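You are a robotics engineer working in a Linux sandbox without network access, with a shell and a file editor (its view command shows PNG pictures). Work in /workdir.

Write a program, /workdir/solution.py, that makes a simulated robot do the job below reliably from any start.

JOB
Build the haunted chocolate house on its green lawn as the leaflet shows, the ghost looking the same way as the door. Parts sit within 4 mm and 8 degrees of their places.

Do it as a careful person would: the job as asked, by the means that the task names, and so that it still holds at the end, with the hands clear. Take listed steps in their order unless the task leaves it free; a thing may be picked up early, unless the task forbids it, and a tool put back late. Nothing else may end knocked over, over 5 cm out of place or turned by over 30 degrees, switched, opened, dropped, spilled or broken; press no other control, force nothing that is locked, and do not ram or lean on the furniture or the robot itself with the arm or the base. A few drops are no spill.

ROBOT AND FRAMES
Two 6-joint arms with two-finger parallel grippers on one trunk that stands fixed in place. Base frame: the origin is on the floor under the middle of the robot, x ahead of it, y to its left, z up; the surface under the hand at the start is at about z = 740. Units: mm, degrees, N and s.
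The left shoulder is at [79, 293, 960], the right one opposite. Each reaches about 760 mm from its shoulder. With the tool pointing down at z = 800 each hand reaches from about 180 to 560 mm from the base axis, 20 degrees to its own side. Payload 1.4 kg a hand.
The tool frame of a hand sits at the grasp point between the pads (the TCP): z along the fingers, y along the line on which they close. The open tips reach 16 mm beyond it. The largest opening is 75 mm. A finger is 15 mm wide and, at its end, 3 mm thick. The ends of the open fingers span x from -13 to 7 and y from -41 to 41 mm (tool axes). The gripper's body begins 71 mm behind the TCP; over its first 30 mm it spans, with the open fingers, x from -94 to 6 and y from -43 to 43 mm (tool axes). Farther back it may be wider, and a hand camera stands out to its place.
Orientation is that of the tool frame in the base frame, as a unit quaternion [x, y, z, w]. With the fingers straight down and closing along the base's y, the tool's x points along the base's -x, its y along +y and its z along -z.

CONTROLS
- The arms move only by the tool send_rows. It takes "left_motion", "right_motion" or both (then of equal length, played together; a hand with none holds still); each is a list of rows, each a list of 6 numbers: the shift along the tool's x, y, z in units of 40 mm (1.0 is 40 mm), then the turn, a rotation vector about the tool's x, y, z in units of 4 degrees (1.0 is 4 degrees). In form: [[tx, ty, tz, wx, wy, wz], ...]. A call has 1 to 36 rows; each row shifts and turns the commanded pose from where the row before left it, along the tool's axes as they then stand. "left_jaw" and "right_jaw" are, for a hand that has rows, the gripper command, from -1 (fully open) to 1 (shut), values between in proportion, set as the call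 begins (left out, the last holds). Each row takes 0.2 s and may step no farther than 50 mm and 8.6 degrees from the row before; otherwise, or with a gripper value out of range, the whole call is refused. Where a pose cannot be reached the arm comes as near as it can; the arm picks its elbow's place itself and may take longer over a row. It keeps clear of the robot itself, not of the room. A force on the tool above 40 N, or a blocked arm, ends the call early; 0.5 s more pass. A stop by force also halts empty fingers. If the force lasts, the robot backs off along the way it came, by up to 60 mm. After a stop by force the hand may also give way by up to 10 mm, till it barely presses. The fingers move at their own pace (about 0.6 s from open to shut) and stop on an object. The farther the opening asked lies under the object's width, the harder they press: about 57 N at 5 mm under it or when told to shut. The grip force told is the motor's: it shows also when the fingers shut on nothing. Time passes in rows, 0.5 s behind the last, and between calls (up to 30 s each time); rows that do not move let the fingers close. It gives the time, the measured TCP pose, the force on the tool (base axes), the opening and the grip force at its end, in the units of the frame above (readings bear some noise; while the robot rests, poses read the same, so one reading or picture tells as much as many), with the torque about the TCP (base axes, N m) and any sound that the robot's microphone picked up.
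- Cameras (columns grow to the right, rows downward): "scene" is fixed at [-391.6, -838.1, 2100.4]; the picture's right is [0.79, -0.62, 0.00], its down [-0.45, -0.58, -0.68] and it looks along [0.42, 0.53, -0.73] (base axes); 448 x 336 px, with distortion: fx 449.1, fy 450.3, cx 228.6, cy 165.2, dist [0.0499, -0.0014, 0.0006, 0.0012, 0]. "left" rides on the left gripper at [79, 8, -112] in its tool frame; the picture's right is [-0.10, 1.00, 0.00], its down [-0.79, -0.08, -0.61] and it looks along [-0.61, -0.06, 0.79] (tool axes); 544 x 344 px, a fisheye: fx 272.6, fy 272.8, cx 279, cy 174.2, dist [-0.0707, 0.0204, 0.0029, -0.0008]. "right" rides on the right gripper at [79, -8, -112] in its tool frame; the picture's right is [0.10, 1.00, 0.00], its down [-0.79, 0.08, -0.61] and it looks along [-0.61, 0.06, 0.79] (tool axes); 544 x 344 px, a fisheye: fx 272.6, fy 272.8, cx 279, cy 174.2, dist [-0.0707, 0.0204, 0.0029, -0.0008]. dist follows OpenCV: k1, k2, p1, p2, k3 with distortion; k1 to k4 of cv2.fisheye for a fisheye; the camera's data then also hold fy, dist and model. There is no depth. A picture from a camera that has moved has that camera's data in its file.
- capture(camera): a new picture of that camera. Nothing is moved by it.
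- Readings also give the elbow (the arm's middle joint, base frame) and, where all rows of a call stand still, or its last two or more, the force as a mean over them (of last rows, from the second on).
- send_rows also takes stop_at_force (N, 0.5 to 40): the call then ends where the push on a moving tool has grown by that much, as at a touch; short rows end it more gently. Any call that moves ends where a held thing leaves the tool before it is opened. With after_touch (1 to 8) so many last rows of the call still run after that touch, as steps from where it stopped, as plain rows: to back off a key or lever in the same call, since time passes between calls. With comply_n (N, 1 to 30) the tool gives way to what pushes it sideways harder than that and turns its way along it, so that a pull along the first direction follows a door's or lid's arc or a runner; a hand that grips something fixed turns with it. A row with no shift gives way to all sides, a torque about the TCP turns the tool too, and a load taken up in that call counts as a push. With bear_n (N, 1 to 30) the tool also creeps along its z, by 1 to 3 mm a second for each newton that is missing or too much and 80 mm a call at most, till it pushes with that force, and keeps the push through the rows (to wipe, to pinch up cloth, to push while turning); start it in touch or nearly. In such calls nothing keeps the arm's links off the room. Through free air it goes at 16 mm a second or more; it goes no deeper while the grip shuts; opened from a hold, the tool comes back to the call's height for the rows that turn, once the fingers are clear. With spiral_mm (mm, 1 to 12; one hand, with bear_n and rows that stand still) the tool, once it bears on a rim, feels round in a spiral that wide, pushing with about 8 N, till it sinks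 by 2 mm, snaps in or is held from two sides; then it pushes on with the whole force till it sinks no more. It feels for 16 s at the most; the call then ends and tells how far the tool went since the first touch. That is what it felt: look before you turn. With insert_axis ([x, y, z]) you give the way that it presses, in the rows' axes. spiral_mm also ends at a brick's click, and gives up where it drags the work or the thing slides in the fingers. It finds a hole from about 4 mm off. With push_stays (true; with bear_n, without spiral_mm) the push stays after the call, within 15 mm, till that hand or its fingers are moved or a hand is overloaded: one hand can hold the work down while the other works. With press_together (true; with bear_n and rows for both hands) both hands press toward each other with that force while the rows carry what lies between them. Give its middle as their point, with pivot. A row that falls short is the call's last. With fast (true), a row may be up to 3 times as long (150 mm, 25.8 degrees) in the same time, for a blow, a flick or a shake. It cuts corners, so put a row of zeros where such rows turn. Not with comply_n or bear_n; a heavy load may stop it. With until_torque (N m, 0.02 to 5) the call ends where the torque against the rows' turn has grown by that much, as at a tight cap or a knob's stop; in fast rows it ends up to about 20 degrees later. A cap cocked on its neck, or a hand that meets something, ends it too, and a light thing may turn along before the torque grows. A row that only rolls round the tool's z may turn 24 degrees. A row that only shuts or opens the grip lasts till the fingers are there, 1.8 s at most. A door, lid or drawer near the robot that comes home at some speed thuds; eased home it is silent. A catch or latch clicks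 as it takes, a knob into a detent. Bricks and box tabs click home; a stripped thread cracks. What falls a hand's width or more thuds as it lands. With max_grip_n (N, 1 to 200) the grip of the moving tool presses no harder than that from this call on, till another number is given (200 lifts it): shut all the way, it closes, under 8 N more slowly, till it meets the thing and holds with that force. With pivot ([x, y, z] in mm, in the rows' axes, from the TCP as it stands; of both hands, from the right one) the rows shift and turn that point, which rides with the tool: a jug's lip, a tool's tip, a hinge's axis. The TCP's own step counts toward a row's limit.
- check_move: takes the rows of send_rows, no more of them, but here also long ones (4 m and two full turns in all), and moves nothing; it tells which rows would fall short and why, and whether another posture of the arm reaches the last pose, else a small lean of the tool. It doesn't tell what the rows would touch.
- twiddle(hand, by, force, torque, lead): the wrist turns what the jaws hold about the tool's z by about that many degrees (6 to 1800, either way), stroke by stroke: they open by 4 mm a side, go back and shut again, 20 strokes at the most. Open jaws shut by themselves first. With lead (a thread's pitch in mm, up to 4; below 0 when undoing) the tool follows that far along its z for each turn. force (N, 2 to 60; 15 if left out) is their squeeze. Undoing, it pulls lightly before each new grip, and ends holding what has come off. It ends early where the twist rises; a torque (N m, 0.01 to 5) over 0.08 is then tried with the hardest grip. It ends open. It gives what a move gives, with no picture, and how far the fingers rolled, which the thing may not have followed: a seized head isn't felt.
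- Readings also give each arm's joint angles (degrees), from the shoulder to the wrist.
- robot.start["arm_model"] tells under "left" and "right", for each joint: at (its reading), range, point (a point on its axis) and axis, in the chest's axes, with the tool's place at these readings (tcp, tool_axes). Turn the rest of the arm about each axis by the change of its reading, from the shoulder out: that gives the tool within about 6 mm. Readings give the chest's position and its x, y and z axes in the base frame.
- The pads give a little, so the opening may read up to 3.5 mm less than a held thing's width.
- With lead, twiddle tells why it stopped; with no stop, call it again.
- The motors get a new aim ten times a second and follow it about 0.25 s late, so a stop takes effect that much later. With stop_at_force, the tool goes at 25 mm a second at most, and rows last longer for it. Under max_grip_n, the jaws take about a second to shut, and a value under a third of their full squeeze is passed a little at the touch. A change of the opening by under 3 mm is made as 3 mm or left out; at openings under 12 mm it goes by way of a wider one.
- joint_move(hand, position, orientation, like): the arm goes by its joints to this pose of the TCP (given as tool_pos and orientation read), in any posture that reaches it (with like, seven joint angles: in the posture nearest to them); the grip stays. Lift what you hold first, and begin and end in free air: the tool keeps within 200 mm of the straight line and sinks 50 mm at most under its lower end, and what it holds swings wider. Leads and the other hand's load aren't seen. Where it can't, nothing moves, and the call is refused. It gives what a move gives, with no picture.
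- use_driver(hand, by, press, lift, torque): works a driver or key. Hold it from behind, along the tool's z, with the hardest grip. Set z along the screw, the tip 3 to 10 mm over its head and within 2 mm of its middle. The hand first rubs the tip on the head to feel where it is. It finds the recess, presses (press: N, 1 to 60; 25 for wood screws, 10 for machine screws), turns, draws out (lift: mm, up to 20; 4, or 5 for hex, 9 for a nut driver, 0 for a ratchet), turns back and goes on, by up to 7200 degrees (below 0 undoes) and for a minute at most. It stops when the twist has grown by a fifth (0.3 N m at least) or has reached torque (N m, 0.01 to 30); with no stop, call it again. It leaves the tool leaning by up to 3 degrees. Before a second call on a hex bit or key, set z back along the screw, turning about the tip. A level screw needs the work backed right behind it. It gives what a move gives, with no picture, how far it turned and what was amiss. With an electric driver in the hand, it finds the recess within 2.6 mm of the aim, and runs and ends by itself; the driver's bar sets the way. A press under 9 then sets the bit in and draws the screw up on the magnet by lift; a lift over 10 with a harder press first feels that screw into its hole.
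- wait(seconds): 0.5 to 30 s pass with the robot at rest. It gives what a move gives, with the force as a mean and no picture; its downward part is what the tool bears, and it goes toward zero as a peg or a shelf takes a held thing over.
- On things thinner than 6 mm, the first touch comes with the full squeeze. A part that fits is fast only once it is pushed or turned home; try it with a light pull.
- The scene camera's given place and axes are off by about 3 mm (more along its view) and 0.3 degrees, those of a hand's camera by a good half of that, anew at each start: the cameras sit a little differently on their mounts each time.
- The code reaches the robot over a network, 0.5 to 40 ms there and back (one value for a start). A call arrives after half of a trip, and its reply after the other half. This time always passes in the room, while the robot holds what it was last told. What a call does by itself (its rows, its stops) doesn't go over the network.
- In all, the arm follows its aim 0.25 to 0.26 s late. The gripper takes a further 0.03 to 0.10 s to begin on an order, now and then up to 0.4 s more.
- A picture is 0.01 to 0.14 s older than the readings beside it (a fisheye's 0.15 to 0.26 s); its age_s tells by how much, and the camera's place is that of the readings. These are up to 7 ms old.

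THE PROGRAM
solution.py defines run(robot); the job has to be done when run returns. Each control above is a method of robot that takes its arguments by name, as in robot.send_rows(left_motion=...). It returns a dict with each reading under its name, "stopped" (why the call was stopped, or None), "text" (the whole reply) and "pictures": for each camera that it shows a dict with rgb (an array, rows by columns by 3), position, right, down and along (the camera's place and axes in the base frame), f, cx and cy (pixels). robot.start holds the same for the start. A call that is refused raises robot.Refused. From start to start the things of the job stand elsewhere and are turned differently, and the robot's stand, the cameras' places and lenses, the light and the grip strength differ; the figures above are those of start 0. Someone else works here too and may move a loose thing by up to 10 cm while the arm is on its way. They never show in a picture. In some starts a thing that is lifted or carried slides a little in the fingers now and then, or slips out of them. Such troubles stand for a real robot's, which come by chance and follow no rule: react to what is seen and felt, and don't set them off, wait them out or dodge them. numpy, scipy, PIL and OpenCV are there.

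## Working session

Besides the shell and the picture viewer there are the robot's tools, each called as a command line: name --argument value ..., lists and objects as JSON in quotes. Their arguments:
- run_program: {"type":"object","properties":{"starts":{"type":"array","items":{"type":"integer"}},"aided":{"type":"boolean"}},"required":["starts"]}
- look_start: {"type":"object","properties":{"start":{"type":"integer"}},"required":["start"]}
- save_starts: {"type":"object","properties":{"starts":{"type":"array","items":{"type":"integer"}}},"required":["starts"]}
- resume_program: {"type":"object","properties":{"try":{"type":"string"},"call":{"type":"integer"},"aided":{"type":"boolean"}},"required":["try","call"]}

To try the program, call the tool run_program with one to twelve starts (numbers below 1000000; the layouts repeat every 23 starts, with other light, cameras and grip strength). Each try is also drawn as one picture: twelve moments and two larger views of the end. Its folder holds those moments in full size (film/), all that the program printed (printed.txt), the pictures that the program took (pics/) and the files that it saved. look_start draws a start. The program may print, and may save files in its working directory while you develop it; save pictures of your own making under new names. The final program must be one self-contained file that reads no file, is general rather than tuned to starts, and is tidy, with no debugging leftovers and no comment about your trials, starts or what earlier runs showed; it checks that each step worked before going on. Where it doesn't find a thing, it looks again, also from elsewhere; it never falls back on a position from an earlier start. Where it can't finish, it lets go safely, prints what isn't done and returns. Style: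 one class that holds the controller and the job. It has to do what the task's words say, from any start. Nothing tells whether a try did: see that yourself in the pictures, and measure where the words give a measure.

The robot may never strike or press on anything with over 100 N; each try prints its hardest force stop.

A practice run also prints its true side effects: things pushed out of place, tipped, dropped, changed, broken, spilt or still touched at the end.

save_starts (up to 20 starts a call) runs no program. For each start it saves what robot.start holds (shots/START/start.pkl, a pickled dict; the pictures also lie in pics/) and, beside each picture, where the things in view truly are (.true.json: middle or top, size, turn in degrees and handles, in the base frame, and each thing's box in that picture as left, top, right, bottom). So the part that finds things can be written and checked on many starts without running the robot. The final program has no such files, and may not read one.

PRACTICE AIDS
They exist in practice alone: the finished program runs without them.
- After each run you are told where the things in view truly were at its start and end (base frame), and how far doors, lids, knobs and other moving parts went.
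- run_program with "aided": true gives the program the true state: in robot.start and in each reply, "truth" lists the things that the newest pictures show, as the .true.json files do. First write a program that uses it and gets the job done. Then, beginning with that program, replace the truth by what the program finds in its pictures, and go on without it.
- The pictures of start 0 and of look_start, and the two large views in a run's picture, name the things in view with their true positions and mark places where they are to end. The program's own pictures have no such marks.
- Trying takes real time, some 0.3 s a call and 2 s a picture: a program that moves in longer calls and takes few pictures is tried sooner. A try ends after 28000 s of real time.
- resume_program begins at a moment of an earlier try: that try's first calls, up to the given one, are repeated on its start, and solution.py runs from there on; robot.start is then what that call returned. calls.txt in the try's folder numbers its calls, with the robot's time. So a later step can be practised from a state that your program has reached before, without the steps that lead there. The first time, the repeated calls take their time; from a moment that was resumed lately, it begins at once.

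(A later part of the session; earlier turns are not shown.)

```bash
cd /workdir; sed -n 1,318p src/p2.py
```

```text
# ---------------------------------------------------------------- the job

RACK = (('tombstone', -28, -96), ('tombstone', 28, -96), ('side wall', 0, -48), ('side wall', 0, 0),
        ('door gable', 0, 48), ('moon gable', 0, 96))
LOOSE = ('roof', 'tower', 'spire', 'ghost', 'pumpkin')
TRAYS = ('lawn', 'block')
ROUND = ('tower', 'spire', 'ghost', 'pumpkin')
LEAFLET_AREA = (620, 960), (-200, 480)
SURVEY = ((560, -330, -20), (330, -330, 20), (330, -60, 30), (580, -60, 20),
          (580, 170, -20), (330, 170, -30), (380, 430, 40), (580, 420, -10))
RESTS = {}

# The leaflet's steps: each part with its place (x, y, z, heading) on the lawn; the spire's is on the tower.
STEPS = (('side wall', (-76, 22, 6, 90)), ('side wall', (26, 22, 6, 90)), ('moon gable', (-25, 63, 6, 0)),
         ('door gable', (-25, -19, 6, 0)), ('roof', (-25, 22, 65.3, 0)), ('tower', (80, 32, 6, 0)),
         ('spire', (0, 0, 109, 0)), ('tombstone', (-54, -60, 6, 0)), ('tombstone', (-96, -60, 6, 0)),
         ('pumpkin', (28, -56, 6, 0)), ('ghost', (88, -48, 6, 0)))

# Half the width and the depth of each tab or peg.
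FOOT = {'side wall': (26, 10), 'moon gable': (40, 10), 'door gable': (40, 10), 'tombstone': (13, 10),
        'tower': (20, 10), 'spire': (13.5, 9), 'ghost': (14, 10), 'pumpkin': (11, 10)}

# Grasps: the grasp point, the hand's headings, the width between the pads, the most that they may open beyond it
# and a cost. A tray is pinched by the web between two of its holes.
FACES, EDGES, ALL_ROUND = (0, 180), (90, 270), range(0, 360, 15)
GRASPS = {
    'side wall': [((0, 0, 54), FACES, 8, 24, 0), ((-14, 0, 54), FACES, 8, 24, 0.6), ((14, 0, 54), FACES, 8, 24, 0.6),
                  ((0, 0, 54), EDGES, 72, 3, 4)],
    'moon gable': [((0, 0, 88), FACES, 8, 24, 0)],
    'door gable': [((0, 0, 88), FACES, 8, 24, 0)],
    'tombstone': [((0, 0, 38), FACES, 8, 24, 0), ((0, 0, 47), FACES, 8, 24, 0.7),
                  ((0, 0, 36), EDGES, 30, 24, 0.2)],
    'roof': [((0, 0, 81), EDGES, 19, 24, 0), ((0, 0, 87), FACES, 19, 24, 0.5),
             ((0, 0, 86), (45, 225), 26.5, 24, 1.5), ((0, 0, 86), (135, 315), 26.5, 24, 1.5)],
    'tower': [((0, 0, 100), ALL_ROUND, 40, 24, 0)],
    'spire': [((0, 0, 22), ALL_ROUND, 46, 24, 0)],
    'ghost': [((0, 0, 33), ALL_ROUND, 31, 24, 0)],
    'pumpkin': [((0, 0, 31), ALL_ROUND, 39.5, 24, 0)],
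    'block': [((0, -24, 18), FACES, 39, 5, 0)],
    'lawn': [((46, 32, 16), EDGES, 31, 5, 0.3), ((-54, -39.5, 16), FACES, 32, 5, 0.6),
             ((84.3, -11.6, 16), (5.7, 185.7), 51, 15, 0), ((112, -48, 16), EDGES, 26, 14, 0.3),
             ((88, -72, 16), FACES, 26, 14, 0.3)],
}
LEANS = range(-72, 73, 8)
GRIP, DRAG_GRIP = 30.0, 60.0
HOPELESS, HANDING_ON, DRAG_COST = 40.0, 3.0, 2.5
RISE, DIP, WEB_DEPTH, FREE_AIR = 14.0, 5.0, 7.5, 16.0
DIP_STEPS = np.c_[np.sin(np.arange(1, 13) * np.pi / 3) * np.linspace(1.2, 2.4, 12), np.linspace(2.5, -4, 12)]
WIGGLE = np.array([(0, 2, 0, 0, 0, 1), (-2, 0, 0, 0, -1, 0), (0, -2, 0, 0, 0, -1), (2, 0, 0, 0, 1, 0), (0, 1, 0, 0, 0, -1),
                   (-1, 0, 0, 0, 1, 0), (0, -1, 0, 0, 0, 1), (1, 0, 0, 0, -1, 0), (0, 0, 0, 0, 0, 0)])
ATTEMPTS = 12
WAY_STEPS = np.array([0, 7, 15, 25, 36, 50, 65, 82, 100, 125])
AROUND = turn(Z, np.arange(0, 360, 30))[:, :3, 0]
BEARINGS = box((-1, 0, 1), (-1, 1), (-1, 0.3, 2))
# How far the shoulder lifts at the start and at the end of a way, and how steeply.
ARCHES = [(0, 0, 1)] + [(*lifts, steepness) for steepness in (1, 3) for lifts in
                        ((10, 10), (22, 10), (10, 22), (22, 22), (36, 22), (22, 36), (36, 36), (55, 55))]
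PARKED = np.array([-55.0, -15.0, 115.0, 80.0, 90.0, 0.0])
# The shifts (x, y, heading) that a tray may be dragged by, and the cost of a step to a neighbouring one.
MOVES = np.stack(np.mgrid[-280:81:20, -240:241:20, -180:181:10], -1)
MOVE_COST = length(np.stack(np.mgrid[-1:2, -1:2, -1:2], -1) * [0.12, 0.12, 0.15])
ROW = np.array([40, 40, 40, 4, 4, 4])

FACE = np.array([(-5.5, -13, 43), (5.5, -13, 43), (0, -14.7, 33)])
FACINGS = np.arange(-180, 180, 2.0)
DRIFT = np.array([1.3, 1.3, 1.8, 0.25, 0.25, 0.22])
JOLT = np.array([4, 4, 4, 1, 1, 1])
# Errors that all of a thing's outline shares: in its pose, in the width of its edges (pixels) and in its size.
OUTLINE_ERROR = np.array([0.12, 0.12, 0.12, 0.1, 0.1, 0.1, 0.3, 0.008])


def spread(*deviations):
    return np.diag(np.square(deviations, dtype=float))


def list_grasps(kind):
    """All grasps of a thing, with the tool's pose in its frame. On a tray the fingertips reach into its holes."""
    grasps, tip = [], skin(gripper_bodies(0.0)[-1], 2.0)
    tools = turn(Y, LEANS) @ DOWN
    for tool, points in zip(tools, apply(tools, tip)) if kind in TRAYS else ():
        sunk = points[points[:, 2] < points[:, 2].min() + WEB_DEPTH]
        tool[:3, 3] = -(sunk[:, 0].min() + sunk[:, 0].max()) / 2, 0, -sunk[:, 2].max()
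    for point, headings, width, spare, cost in GRASPS.get(kind, ()):
        for heading, (lean, tool) in itertools.product(headings, zip(LEANS, tools)):
            grasps.append(Record(point=point, pose=shift(*point) @ turn(Z, heading) @ tool, width=width, spare=spare,
                                 cost=cost + (lean / 35) ** 2 + 9 * (kind in TRAYS and lean > 0), failures=0))
    return grasps


class Builder:
    """Finds the parts, moves the arms and builds the house."""

    def __init__(self, robot):
        self.robot = robot
        self.reply = robot.start
        self.frames = []
        self.covariance = np.zeros((0, 0))
        self.arms = {hand: self.add_arm(hand) for hand in SIDE}
        self.watcher, self.resting, self.edge = None, True, 340.0
        self.things = []
        self.lawn, self.block, self.leaflet, self.tips = map(self.add_thing, (*TRAYS, 'leaflet', 'fingertips'))
        for kind, x, y in RACK:
            self.add_thing(kind, self.block, shift(x, y, 8), spread(0.4, 0.4, 0.1, 0.4, 0.1, 0.3))
        for kind in LOOSE:
            self.add_thing(kind)
        self.steps, self.block_home = [], None
        for kind, spot in STEPS:
            parts = [thing for thing in self.things if thing.kind == kind]
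            part = parts[sum(step[0].kind == kind for step in self.steps)]
            self.steps.append((part, self.steps[-1][0] if kind == 'spire' else self.lawn, spot))

    # ------------------------------------------------------------ what is known: a tree of uncertain frames

    def add_frame(self, parent, pose, covariance, **more):
        size = len(self.covariance)
        frame = Record(parent=parent, pose=pose, span=slice(size, size + 6), arm=None)
        vars(frame).update(more)
        self.covariance = np.pad(self.covariance, (0, 6))
        self.covariance[frame.span, frame.span] = covariance
        self.frames.append(frame)
        return frame

    def add_arm(self, hand):
        """An arm with its errors. At the start they leave the tool's place as it is read."""
        tool = self.read_tool(hand)
        arm = Record(hand=hand, command=tool, joints=arm_joints(hand, tool), offsets=np.zeros(6), held=None, grasp=None,
                     gap=self.reply[hand + '_finger_gap'], table=np.array([5.0, 0.26, -0.45], np.float32), parked=False)
        arm.mount = between(tool, self.camera_pose(self.reply['pictures'][hand]))
        arm.mount[:3, 3] = CAMERA_PLACE * [1, SIDE[hand], 1]
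        arm.base = self.add_frame(None, np.eye(4), spread(3.5, 3.5, 3, 0.3, 0.7, 0.3))
        arm.chain = self.add_frame(arm.base, np.eye(4), spread(0.6, 1, 0.6, 3.2, 1.8, 1.8), arm=arm)
        arm.flange = self.add_frame(arm.chain, shift(1, 0, -3), spread(2.5, 2.5, 3.5, 0.4, 0.4, 0.4))
        arm.tool = self.add_frame(arm.flange, np.eye(4), spread(*DRIFT))
        arm.camera = self.add_frame(arm.tool, arm.mount, spread(1.4, 1.4, 1.8, 0.17, 0.17, 0.17))
        pose, rates = self.relative(None, arm.chain)
        change, first = np.eye(len(self.covariance)), arm.base.span.start
        change[first:first + 3, first + 3:] = -pose[:3, :3] @ rates[:3, first + 3:]
        self.covariance = change @ self.covariance @ change.T
        return arm

    def add_thing(self, kind, parent=None, pose=None, covariance=0.0):
        thing = self.add_frame(parent, pose, covariance, kind=kind, number=len(self.things), shape=MODELS[kind],
                               support=0.0, shown=0, missed=False, attempts=0, face=np.zeros(len(FACINGS)),
                               grasps=list_grasps(kind))
        self.things.append(thing)
        return thing

    def read_tool(self, hand):
        pose = shift(*self.reply[hand + '_tool_pos'])
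        pose[:3, :3] = Rotation.from_quat(self.reply[hand + '_orientation']).as_matrix()
        return pose

    @staticmethod
    def camera_pose(picture):
        pose = shift(*picture['position'])
        pose[:3, :3] = Rotation.from_matrix(np.array([picture[k] for k in ('right', 'down', 'along')]).T).as_matrix()
        return pose

    def locate(self, frame):
        """A frame's pose in the room, and the small step in the room's axes that each error gives it."""
        if frame is None:
            return np.eye(4), np.zeros((6, len(self.covariance)))
        pose, rates = self.locate(frame.parent)
        if frame.arm:
            arm = frame.arm
            *joints, pose = pose @ np.array(arm_frames(arm.hand, arm.joints + arm.offsets))
            rates[:, frame.span] = np.transpose([adjoint(joint)[:, 3 + axis] for joint, axis in zip(joints, JOINT_AXES)])
            rates[:, frame.span] *= joint_signs(arm.hand)
        else:
            pose = pose @ frame.pose
            rates[:, frame.span] = adjoint(pose)
        return pose, rates

    def place(self, frame):
        if frame is None:
            return np.eye(4)
        own = arm_frames(frame.arm.hand, frame.arm.joints + frame.arm.offsets)[-1] if frame.arm else frame.pose
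        return self.place(frame.parent) @ own

    def relative(self, base, frame):
        """A frame's pose in another, and the small step in its own axes that each error gives it."""
        (base_pose, base_rates), (pose, rates) = self.locate(base), self.locate(frame)
        return between(base_pose, pose), adjoint(np.linalg.inv(pose)) @ (rates - base_rates)

    def known(self, frame):
        return frame is None or (frame.pose is not None and self.known(frame.parent))

    def family(self, thing):
        return [thing] + [member for child in self.things if child.parent is thing for member in self.family(child)]

    def correct(self, errors):
        for frame in self.frames:
            if frame.arm:
                frame.arm.offsets = frame.arm.offsets + errors[frame.span]
            elif frame.pose is not None and errors[frame.span].any():
                frame.pose = frame.pose @ as_pose(errors[frame.span])

    def remember(self):
        return ([(frame.parent, frame.pose) for frame in self.frames], [arm.offsets for arm in self.arms.values()],
                self.covariance.copy())

    def restore(self, memory):
        for frame, (parent, pose) in zip(self.frames, memory[0]):
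            frame.parent, frame.pose = parent, pose
        for arm, offsets in zip(self.arms.values(), memory[1]):
            arm.offsets = offsets
        self.covariance = memory[2].copy()

    def loosen(self, frame, covariance):
        self.covariance[frame.span, frame.span] += covariance

    def renew(self, frame, kept, covariance):
        """Keeps a part of a frame's error, given as a matrix, and adds a new one."""
        self.covariance[frame.span] = kept @ self.covariance[frame.span]
        self.covariance[:, frame.span] = self.covariance[:, frame.span] @ kept.T
        self.loosen(frame, covariance)

    def reset(self, frame, parent, pose, covariance):
        frame.parent, frame.pose = parent, pose
        self.renew(frame, np.zeros((6, 6)), covariance)

    def hand_over(self, thing, parent):
        """Makes a thing move with another frame from now on."""
        thing.pose, rates = self.relative(parent, thing)
        thing.parent = parent
        change = np.eye(len(self.covariance))
        change[thing.span] = rates
        self.covariance = change @ self.covariance @ change.T

    def follow(self, arm, joints):
        """Takes new joint readings. The part of the arm's error that holds for one posture fades as the arm moves."""
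        moved = length(joints - arm.joints)
        kept = np.exp(-moved / 60) * (0.7 + 0.3 * np.exp(-moved))
        arm.joints = joints
        arm.tool.pose = as_pose(kept * as_step(arm.tool.pose))
        self.renew(arm.tool, kept * np.eye(6), spread(*DRIFT) * (1 - kept ** 2))

    def take_readings(self, reply):
        self.reply = reply
        for arm in self.arms.values():
            arm.gap = reply[arm.hand + '_finger_gap']
            self.follow(arm, arm_joints(arm.hand, self.read_tool(arm.hand)))

    def body(self, arm, joints):
        """An arm in a posture, as models with their poses."""
        frames = arm.base.pose @ np.array(arm_frames(arm.hand, joints + arm.offsets))
        frames[-1] = self.tool_at(arm, joints)
        return [(shape, frames[k]) for k, shape in LINKS.items()] + [(gripper(round(arm.gap)), frames[-1])]

    # ------------------------------------------------------------ seeing

    def make_view(self, arm, picture):
        """A picture with the odds of each colour, and the parts of the robot that may hide something in it."""
        other, camera = self.arms[OTHER[arm.hand]], self.place(arm.camera)
        screens = [(gripper(round(arm.gap)), self.place(arm.tool))] + self.body(other, other.joints)
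        rgb = picture['rgb'].astype(np.float32)
        view = Record(arm=arm, joints=arm.joints, lens=picture, rgb=rgb,
                      screens=[(shape, between(camera, pose)) for shape, pose in screens])
        shade = shades(cv2.GaussianBlur(rgb, (0, 0), 0.8))
        view.table = self.table_shade(view, shade)
        shade -= view.table
        odds = np.stack([likeness(shade, colour) ** 7 / COLOUR_VOLUME[colour] for colour in COLOUR.values()])
        view.odds = odds / (odds.sum(0) + 2.0)
        return view

    def table_shade(self, view, shade):
        """The commonest light wooden shade where the table should show; it gives the picture's exposure and cast."""
        height, width = shade.shape[:2]
        pixels = np.stack(np.meshgrid(np.arange(4, width, 8), np.arange(4, height, 8)), -1).reshape(-1, 2)
        rays, camera = to_rays(view.lens, pixels), self.place(view.arm.camera)
        heading = rays @ camera[:3, :3].T
        spots = camera[:3, 3] + heading * ((TABLE - camera[2, 3]) / np.minimum(heading[:, 2], -0.01))[:, None]
        values = shade[pixels[:, 1], pixels[:, 0]]
        bare = ((np.abs(spots[:, 0] - 450) < 250) & (np.abs(spots[:, 1]) < 650) & (rays[:, 2] > 0.55)
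                & np.isinf(self.cast(view, rays)[0]) & (values[:, 1] > 0.05) & (values[:, 2] < -0.25) & (values[:, 0] > 4.3))
        if bare.sum() >= 20:
            values = values[bare]
            alike = length((values[:, None, 1:] - values[:, 1:]) / (0.03, 0.05)) < 1
            values = values[alike[alike.sum(1).argmax()]]
            view.arm.table = np.r_[np.percentile(values[:, 0], 70), values[:, 1:].mean(0)].astype(np.float32)
        return view.arm.table

    def cast(self, view, rays):
        """The depth, the colour and the number of the thing that each ray meets first (-1: none, or the robot)."""
        camera = self.place(view.arm.camera)
        depth = np.min([first_hits(shape, pose, rays)[0] for shape, pose in view.screens], 0)
        colour, owner = np.where(np.isinf(depth), -1, COLOUR['black']), np.full(len(rays), -1)
        for number, thing in enumerate(self.things):
            if self.known(thing):
                reach, piece = first_hits(thing.shape, between(camera, self.place(thing)), rays)
                nearer = reach < depth
                depth[nearer], colour[nearer], owner[nearer] = reach[nearer], thing.shape.colours[piece[nearer]], number
        return depth, colour, owner

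    @staticmethod
    def framed(view, pixels):
        inside = ((pixels > 5) & (pixels < np.array(view.rgb.shape[1::-1]) - 6)).all(-1)
        return inside & (length(pixels - (view.lens['cx'], view.lens['cy'])) < 268)

    def outline(self, view, things, spacing=4.0):
        """The points where the picture should show a border between two colours on these things."""
        camera, parts = self.place(view.arm.camera), []
        for thing in things:
            pose = between(camera, self.place(thing))
            points, pixels, normals, piece, crease = contour(thing.shape, pose, view.lens, spacing)
            wall = ((pixels - to_pixels(view.lens, apply(pose, points - [0, 0, 10]))) * normals).sum(1)
            parts.append((np.full(len(points), thing.number), points, pixels, normals, crease, wall,
                          thing.shape.colours[piece], length(apply(pose, points))))
        owner, points, pixels, normals, crease, wall, inner, depth = map(np.concatenate, zip(*parts))
        framed = self.framed(view, pixels) & (inner != COLOUR['wood'])
        framed &= (inner != COLOUR['hole']) | (wall < 0.3) | (wall > 2.5)  # a sliver of a hole's wall blurs its rim
        line = Record(owner=owner, crease=crease, points=points, pixels=pixels, normals=normals, inner=inner, depth=depth)
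        line = self.select(line, framed)
        probes = line.pixels + np.array([-2.0, 0.7, 2.5])[:, None, None] * line.normals
        depth, colour, owner = (values.reshape(3, -1) for values in self.cast(view, to_rays(view.lens, probes.reshape(-1, 2))))
        line.outer = np.where(colour[2] == COLOUR['wood'], -1, colour[2])
```

```bash
cd /workdir; cat src/p3.py
```

```text
    def look(self, arm, trusting=False):
        """Takes a picture at rest and follows every thing that it should show.

        A trusting look refines what another has just made sure of.
        """
        if not self.resting:
            self.take_readings(self.robot.wait(seconds=0.5))
            self.resting = True
        view = self.make_view(arm, self.robot.capture(camera=arm.hand)['pictures'][arm.hand])
        for thing in self.things:
            if thing is not self.leaflet and self.known(thing) and (thing.parent is None or self.in_hand(thing)):
                self.try_fit(view, thing, 0.45) if trusting else self.track(view, thing)
        return view

    def in_hand(self, thing):
        return any(thing is arm.held for arm in self.arms.values())

    def track(self, view, thing):
        """Fits a thing where it was, or where it has slid if that meets clearly more of its outline."""
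        before, family = self.remember(), self.family(thing)
        support = self.try_fit(view, thing, 0.45)
        seen = [(member.support, member.shown) for member in family]
        if any(member.shown for member in family) and support < 0.85:
            steady, enough = self.remember(), max(0.6, support + 0.12)
            self.restore(before)
            self.loosen(thing, self.slack(thing))
            self.loosen(view.arm.tool, spread(*JOLT) * (thing is self.lawn))
            slid = self.try_fit(view, thing, enough)
            if slid >= enough:
                support = slid
            else:
                self.restore(steady)
                for member, values in zip(family, seen):
                    member.support, member.shown = values
        if thing is self.lawn and thing.shown > 60:
            thing.missed = thing.support < 0.45
        elif support >= 0.45 or thing is not self.lawn and sum(member.shown for member in family) > 25:
            thing.missed = support < 0.45
        if thing.kind == 'ghost' and support >= 0.45:
            self.read_face(view, thing)

    def slack(self, thing):
        """How a thing may have slid or leaned: on the table, between the fingers or in its place."""
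        if thing.parent is None:
            axes = np.kron(np.eye(2), thing.pose[:3, :3].T)
            return axes @ spread(6, 6, 0, 0, 0, 0 if thing.kind in ROUND else 4) @ axes.T
        if self.in_hand(thing):
            axes = adjoint(np.linalg.inv(thing.pose))
            return axes @ spread(1.5, 0.3, 1.5, 0.3, 4, 0.3) @ axes.T + spread(0, 0, 4, 0, 0, 0)
        return spread(3, 5, 3, 3, 3, 3) if thing.kind == 'roof' else spread(1, 1, 3, 3, 3, 0.3)

    # ------------------------------------------------------------ planning

    def joints_for(self, arm, tools):
        """The joint readings at which the tool truly has these poses."""
        nominal = np.linalg.inv(arm.base.pose) @ tools @ np.linalg.inv(arm.flange.pose @ arm.tool.pose)
        return arm_joints(arm.hand, nominal) - arm.offsets

    def tool_at(self, arm, joints):
        return arm.base.pose @ arm_frames(arm.hand, joints + arm.offsets)[-1] @ arm.flange.pose @ arm.tool.pose

    def obstacles(self, *without):
        """All that stands about, as models with their poses."""
        left_out = {member.number for thing in (*without, *(arm.held for arm in self.arms.values())) if thing
                    for member in self.family(thing)}
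        found = [(LEAFLET_SPACE if thing is self.leaflet else thing.shape, self.place(thing))
                 for thing in self.things if self.known(thing) and thing.number not in left_out]
        if self.leaflet.pose is None:
            found.append((UNSEEN_LEAFLET, np.eye(4)))
        if self.lawn.pose is None or self.block.pose is None:
            found.append((UNSEEN_SPACE, shift(z=50 * (self.lawn.pose is None and len(self.family(self.lawn)) > 3))))
        return found + [(ROBOT_SLAB, np.eye(4)), (BACK_CORNERS, shift(self.edge))]

    def table_room(self, thing, poses, shares=(1,)):
        """The room about a thing's foot at these poses on the table, to what else stands there and to its edge."""
        (near, far), (right, left) = WORK_AREA
        grid = np.stack(np.meshgrid(np.arange(near, far, 4.0), np.arange(right, left, 4.0), TABLE + np.array([3, 16])), -1)
        room = distances(self.obstacles(thing) + [(DROP, shift(self.edge - 9))], grid).min(-1)
        points = apply(poses, np.vstack([rim(thing.shape) * share for share in shares]))
        return sample(np.pad(room, 1, constant_values=-FAR), (points[..., :2] - (near, right)) / 4 + 1).min(-1)

    def bulk(self, thing, pose):
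        """A thing at a pose as obstacles to the fingers; they may reach into a tray's holes."""
        return [(member.shape, pose @ between(self.place(thing), self.place(member)))
                for member in self.family(thing) if member.kind not in TRAYS]

    @staticmethod
    def load(thing, pose):
        """Points on a thing that lies in the hand at this pose."""
        return apply(pose, SKINS[thing.kind]) if thing else NO_LOAD

    def clearance(self, arm, joints, gap, obstacles, load=NO_LOAD):
        """The room left about the arm and its load in each of these postures."""
        frames = arm.base.pose @ np.array(arm_frames(arm.hand, joints + arm.offsets))
        elbow, bend, wrist = frames[2:5, :, :3, 3]
        links = np.stack([(elbow + bend) / 2, (elbow + 3 * bend) / 4, bend, wrist, wrist + 40 * frames[4, :, :3, 0]], 1)
        room = np.minimum(distances(obstacles, links), links[..., 2] - TABLE).min(1) - 42
        return np.minimum(room, hand_room(self.tool_at(arm, joints), gap, obstacles, load))

    def way_out(self, arm, tool, gap, obstacles, load=NO_LOAD, upright=False):
        """The best straight way from a pose into free air, as its cost and its shift; None if there is none."""
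        up, back = np.array([0, 0, 1.0]), -tool[:3, 2]
        aside = np.vstack([0.2 * AROUND[::3], 0.6 * AROUND])
        headings = unit(np.vstack([up, back, up + back, up + aside] if not upright else [up]))
        poses = np.tile(tool, (len(headings), len(WAY_STEPS), 1, 1))
        poses[..., :3, 3] += headings[:, None] * WAY_STEPS[:, None]
        joints = self.joints_for(arm, poses)
        reached = np.minimum.accumulate(joint_room(joints), axis=1) > 1
        if not reached.any():
            return None
        clear = np.full(reached.shape, -FAR)
        clear[reached] = self.clearance(arm, joints[reached], gap, obstacles, load)
        ways = []
        for heading, room, postures in zip(headings, clear, joints):
            safe = np.minimum.accumulate(room) > min(room[0], 3) - 0.4
            for k in np.flatnonzero(safe & (room >= FREE_AIR) & (WAY_STEPS >= 35)):
                cost = (6 / (room[1:k + 1].clip(0, 12) + 1)).sum() / 5 + 1 - heading[2] + abs(WAY_STEPS[k] - 65) / 150
                ways.append((cost, heading * WAY_STEPS[k], postures[k]))
        for cost, way, posture in sorted(ways, key=lambda way: way[0])[:25]:
            if self.in_free_air(arm, posture, gap, obstacles, load):
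                return cost, way
        return None

    def in_free_air(self, arm, posture, gap, obstacles, load):
        """Whether the shoulder can lift the hand clear of everything from here."""
        lifted = posture - np.outer([0, 2, 4, 7, 10, 14, 19], [0, 1, 0, 0, 0, 0])
        return self.clearance(arm, lifted, gap, obstacles, load).min() >= FREE_AIR - 2

    def opening(self, arm, thing, pose, grasp):
        """The opening that leaves the fingers most room about a thing at this pose, and that room."""
        joints, others = self.joints_for(arm, pose @ grasp.pose)[None], self.obstacles(thing)
        own = self.bulk(thing, pose)
        gaps = np.unique(np.minimum(grasp.width + np.minimum([24, 16, 10, 6], grasp.spare), OPEN))
        rooms = [min(self.clearance(arm, joints, gap, others)[0] - 1.5, self.clearance(arm, joints, gap, own)[0] + 0.5,
                     (gap - grasp.width) / 2) + gap / 100 for gap in gaps]
        if self.clearance(arm, joints, grasp.width, others)[0] < 2.5:
            return gaps[-1], 0.0
        return gaps[np.argmax(rooms)], max(rooms)

    def berth(self, arm, thing, pose, grasp):
        """How a hand comes to a thing at this pose and leaves, empty and loaded; None if it can't."""
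        tool = pose @ grasp.pose
        joint_margin = joint_room(self.joints_for(arm, tool))
        if not joint_margin > 2:
            return None
        gap, room = self.opening(arm, thing, pose, grasp)
        if room < 1.5:
            return None
        others, dragged = self.obstacles(thing), thing.kind in TRAYS
        empty = self.way_out(arm, tool, gap, others + self.bulk(thing, pose), upright=dragged)
        loaded = empty if dragged else empty and self.way_out(arm, shift(z=RISE) @ tool, grasp.width, others,
                                                              self.load(thing, np.linalg.inv(grasp.pose)))
        if not loaded:
            return None
        sight = np.linspace((tool @ arm.mount)[:3, 3], tool[:3, 3] - [0, 0, 0 if dragged else 15], 40)[:-4]
        hidden = distances(others, sight).min() < 0
        return Record(gap=gap, empty=empty[1], loaded=loaded[1],
                      cost=3 / room + 8 / joint_margin + empty[0] + loaded[0] + 2 * hidden)

    def plan(self, thing, path, goals, margin=3.0):
        """The best hand and grasp to take a thing along a path and on to one of the goals; None if there is none."""
        grasps, options = thing.grasps, []
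        poses = np.array([grasp.pose for grasp in grasps])
        for arm in self.arms.values():
            tools = np.array([*path, *goals])[:, None] @ poses
            rooms = np.minimum(*(joint_room(self.joints_for(arm, shift(z=z) @ tools)) for z in (0, 2 * RISE)))
            first, last = rooms[:len(path)].min(0), rooms[len(path):]
            for goal, k in zip(*np.nonzero(np.minimum(first, last) > margin)):
                cost = grasps[k].cost + grasps[k].failures + 0.3 * arm.parked
                options.append((cost + 8 / first[k] + 8 / last[goal, k], cost, arm.hand, k, goal))
        berths, plans, tried = {}, [], set()
        for _, cost, hand, k, goal in sorted(options):
            arm, ends = self.arms[hand], []
            if len(plans) >= 6 or len(berths) > 400 or plans and len(berths) > 80:
                break
            if (hand, k) in tried:
                continue
            for end in (goals[goal], path[0]):
                key = hand, np.round(end @ poses[k], 1).tobytes()
                if key not in berths:
                    berths[key] = self.berth(arm, thing, end, grasps[k])
                if not berths[key]:
                    break
                ends.append(berths[key])
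            else:
                tried.add((hand, k))
                postures = self.joints_for(arm, path @ poses[k])
                if self.clearance(arm, postures, grasps[k].width, self.obstacles(thing))[1:].min(initial=FAR) > 6:
                    cost += ends[0].cost + ends[1].cost
                    plans.append(Record(arm=arm, thing=thing, grasp=grasps[k], start=ends[1], cost=cost))
        return min(plans, key=lambda plan: plan.cost, default=None)

    def strain(self, thing, poses, costs=0.0, obstacles=()):
        """A rough cost of holding a thing at these poses, by pose, arm and grasp; grasps that come to the same are one."""
        grasps = np.array([grasp.pose for grasp in thing.grasps])
        useful = np.isfinite(costs + np.zeros(len(grasps)))
        strain = np.full((len(poses), 2, len(grasps)), HOPELESS)
        tools = np.array(poses)[:, None] @ grasps[useful]
        free = (distances(obstacles, apply(tools, HAND_BACK[:, :3])) - HAND_BACK[:, 3]).min(-1) > 12 if obstacles else 1
        for k, arm in enumerate(self.arms.values()):
            strain[:, k, useful] = 10 / (free * joint_room(self.joints_for(arm, tools)) - 4).clip(10 / HOPELESS)
        headings = 1 if thing.kind in ('door gable', 'ghost') else len(GRASPS[thing.kind][0][1])
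        return (strain + costs).reshape(len(poses), -1, headings, len(LEANS)).min(2).reshape(len(poses), -1)

    def grasp_costs(self, thing, pose):
        """What each grasp costs, with the room that it leaves to the hand among the parts on the lawn."""
        built = self.bulk(self.lawn, self.lawn.pose) + [(self.lawn.shape, self.lawn.pose)]
        rooms = [hand_room(pose @ grasp.pose, grasp.width + 8, built) if grasp.cost < 5 else 0 for grasp in thing.grasps]
        return np.array([grasp.cost + 8 / (min(room, 12) - 2) if room > 3 else np.inf
                         for grasp, room in zip(thing.grasps, rooms)])

    def effort(self, lawns, blocks):
        """How hard the steps left would be for each pose of the lawn, and each of the block while the gables are taken."""
        memory, total = self.remember(), np.zeros((len(lawns), len(blocks)))
        for thing, base, spot in self.steps:
            if not self.seated(thing, base, spot):
                seat = self.seats(thing, spot)[0]
                goal = self.place(base) @ seat
                placing = self.strain(thing, lawns @ between(self.lawn.pose, goal), self.grasp_costs(thing, goal),
                                      self.obstacles(thing, self.lawn) if thing.kind == 'tombstone' else ())
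                racked = thing.parent is self.block
                taking = self.strain(thing, blocks @ thing.pose if racked and 'gable' in thing.kind else [self.place(thing)])
                total += (placing[:, None] + taking.clip(max=HOPELESS if racked else HANDING_ON)).min(-1).clip(max=HOPELESS)
                thing.parent, thing.pose = base, seat
        self.restore(memory)
        return total

    def drag_path(self, tray, cost_at):
        """The poses along which to drag a tray to where the given cost and the way cost least; one pose if it stays."""
        poses = turn(Z, MOVES[..., 2]) @ shift(*-tray.pose[:3, 3]) @ tray.pose
        poses[..., :3, 3] = tray.pose[:3, 3] + MOVES * [1, 1, 0]
        here = tuple(np.argwhere(~MOVES.any(-1))[0])
        room = self.table_room(tray, poses.reshape(-1, 4, 4)).reshape(poses.shape[:3])
        free = room > min(9, room[here] - 1)
        free[free] = self.strain(tray, poses[free], [np.inf if grasp.cost > 1.2 else 0 for grasp in tray.grasps]).min(1) < 8
        free[here] = True
        regions, _ = ndimage.label(free, np.ones((3, 3, 3)))
        ends = (regions == regions[here]) & ~(MOVES % (40, 40, 20) if tray is self.lawn else 0 * MOVES).any(-1)
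        costs, crowding = np.full(room.shape, np.inf), 1 / room.clip(3, 30) - 1 / 30
        costs[ends] = cost_at(poses[ends]) + 20 * crowding[ends]
        costs[here] -= DRAG_COST
        ahead = costs
        for _ in range(40):
            onward = ndimage.grey_erosion(ahead, structure=-MOVE_COST, mode='constant', cval=np.inf) + 3 * crowding
            ahead = np.where(free, np.minimum(costs, onward), np.inf)
        path, ahead = [here], np.pad(ahead, 1, constant_values=np.inf)
        while costs[path[-1]] > ahead[tuple(np.add(path[-1], 1))]:
            onward = ahead[tuple(slice(k, k + 3) for k in path[-1])] + np.where(MOVE_COST > 0, MOVE_COST, np.inf)
            path.append(tuple(np.add(path[-1], np.unravel_index(onward.argmin(), onward.shape)) - 1))
        return poses[tuple(np.transpose(path))]

    def route(self, arm, start, goal, required=True):
        """Postures from one in free air to another, over an arch as high as the things between them need."""
        other = self.arms[OTHER[arm.hand]]
        obstacles, load = self.obstacles() + self.body(other, other.joints), self.load(arm.held, arm.held and arm.held.pose)
        if other.held:
            obstacles.append((other.held.shape, self.place(other.held)))
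        best, lift = (-np.inf, None), np.eye(6)[1]
        for first, second, steepness in ARCHES:
            corners = [start, *[start - first * lift] * steepness, *[goal - second * lift] * steepness, goal]
            path = BPoly(np.array(corners)[:, None], [0, 1])(np.linspace(0, 1, 41))
            if joint_room(path[1:-1]).min() >= min(0, *joint_room(path[[0, -1]])):
                room = self.clearance(arm, path, arm.gap, obstacles, load)
                spots = self.tool_at(arm, path)[:, :3, 3]
                needed = np.minimum(*(min(room[end], FREE_AIR) - 3 + 0.12 * length(spots - spots[end]) for end in (0, -1)))
                spare = (room - needed.clip(max=25)).min()
                if spare >= 0:
                    return path
                best = max(best, (spare, path), key=lambda entry: entry[0])
        if required and best[0] < -9:
            raise RuntimeError('there is no clear way')
        return best[1] if required else None

    # ------------------------------------------------------------ moving

    def play(self, arm, postures, gap=None, pressing=False, **options):
        """Sends one row for each posture, and takes the readings. Returns how far the tool trails, in its own axes."""
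        poses = [arm.command, *arm_frames(arm.hand, np.array(postures))[-1]]
        rows = [(as_step(between(*pair)) / ROW).tolist() for pair in zip(poses, poses[1:])]
        if not np.isfinite(rows).all():
            raise RuntimeError('a pose is out of reach')
        self.resting = arm.parked = False
        if gap is not None:
            options[arm.hand + '_jaw'] = float(np.clip(1 - 2 * gap / OPEN, -1, 1))
        for first in range(0, len(rows), 36):
            self.take_readings(self.robot.send_rows(**{arm.hand + '_motion': rows[first:first + 36]}, **options))
            arm.command, tool = poses[min(first + 36, len(rows))], self.read_tool(arm.hand)
            lag = as_step(between(arm.command, tool))
            if self.reply['stopped'] or length(lag[:3]) > 25:
                arm.command = tool
                raise RuntimeError('the arm was stopped')
        if not pressing:
            arm.command = arm.command @ as_pose(0.3 * lag.clip(-JOLT, JOLT))
        return lag

    def posture(self, arm):
        return arm_joints(arm.hand, arm.command)

    @staticmethod
    def paced(arm, path, speed=1.0):
        """Postures a row apart along a path, gentle at both ends. At speed 1 a row is 40 mm or 8 degrees."""
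        if not np.isfinite(path).all():
            raise RuntimeError('a pose is out of reach')
        poses = arm_frames(arm.hand, path)[-1]
        steps = np.array([as_step(between(*pair)) for pair in zip(poses, poses[1:])])
        sizes = length(steps[:, :3]) / 40, length(steps[:, 3:]) / 8, np.abs(np.diff(path, axis=0)).max(1) / 9
        run = np.r_[0, np.cumsum(np.max(sizes, 0) + 1e-6)]
        for count in itertools.count(1):
            pace = np.minimum(np.minimum(np.arange(count), np.arange(count)[::-1]) + 1, 3) / 3
            if pace.sum() * speed >= run[-1]:
                return list(np.transpose([np.interp(np.cumsum(pace) / pace.sum() * run[-1], run, column)
                                          for column in path.T]))

    def straight(self, arm, start, end, speed):
        """Postures a row apart on the straight line between two poses of the tool."""
        step = as_step(between(start, end))
        poses = np.array([start @ as_pose(share * step) for share in np.linspace(0, 1, 12)])
        return self.paced(arm, self.joints_for(arm, poses), speed)

    def slide(self, arm, tool, speed=0.5, **options):
        postures = self.straight(arm, self.tool_at(arm, self.posture(arm)), tool, speed)
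        return self.play(arm, postures + postures[-1:], **options)

    def lead(self, arm, aim, tolerance, spot=np.eye(4)):
        """Leads a spot on the held thing, or else the tool, by sight to where aim() wants it."""
        frame = arm.held or arm.tool
        for _ in range(5):
            goal = aim()
            miss = between(goal, self.place(frame) @ spot)[:3, 3]
            if (np.abs(miss) < tolerance).all():
                return
            if length(miss) < 6:
                arm.command = self.read_tool(arm.hand)
            self.slide(arm, goal @ between(self.place(frame) @ spot, self.place(arm.tool)), 0.4)
            self.look_holding(arm) if arm.held else self.look(arm)

    def relax(self, arm):
        """Takes the command back to where the tool is, so that it presses on nothing."""
        self.play(arm, self.paced(arm, np.array([self.posture(arm), arm.joints]), 0.4), pressing=True)

    def leave(self, arm):
        """Takes the hand, with what it holds, into free air."""
        load, start = self.load(arm.held, arm.held and arm.held.pose), self.posture(arm)
        obstacles, tool = self.obstacles(), self.tool_at(arm, start)
        if self.in_free_air(arm, start, arm.gap, obstacles, load):
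            return
        raised = shift(z=RISE * (self.clearance(arm, start[None], arm.gap, obstacles, load)[0] < 1)) @ tool
        way = self.way_out(arm, raised, arm.gap, obstacles, load)
        end = shift(*(way[1] if way else unit([0, 0, 1] - tool[:3, 2]) * 30)) @ raised
        self.play(arm, self.straight(arm, tool, raised, 0.25) + self.straight(arm, raised, end, 0.5))

    def travel(self, arm, joints, gap=None, alone=True):
        """Brings an arm to a posture in free air, as a rule with the other arm out of its way."""
        self.watcher = None
        if alone:
            self.park(self.arms[OTHER[arm.hand]])
        self.leave(arm)
        postures = self.paced(arm, self.route(arm, self.posture(arm), joints))
        self.play(arm, postures + postures[-1:], gap)

    def park(self, arm):
        if not arm.parked:
            self.travel(arm, PARKED, alone=False)
            arm.parked = True
```

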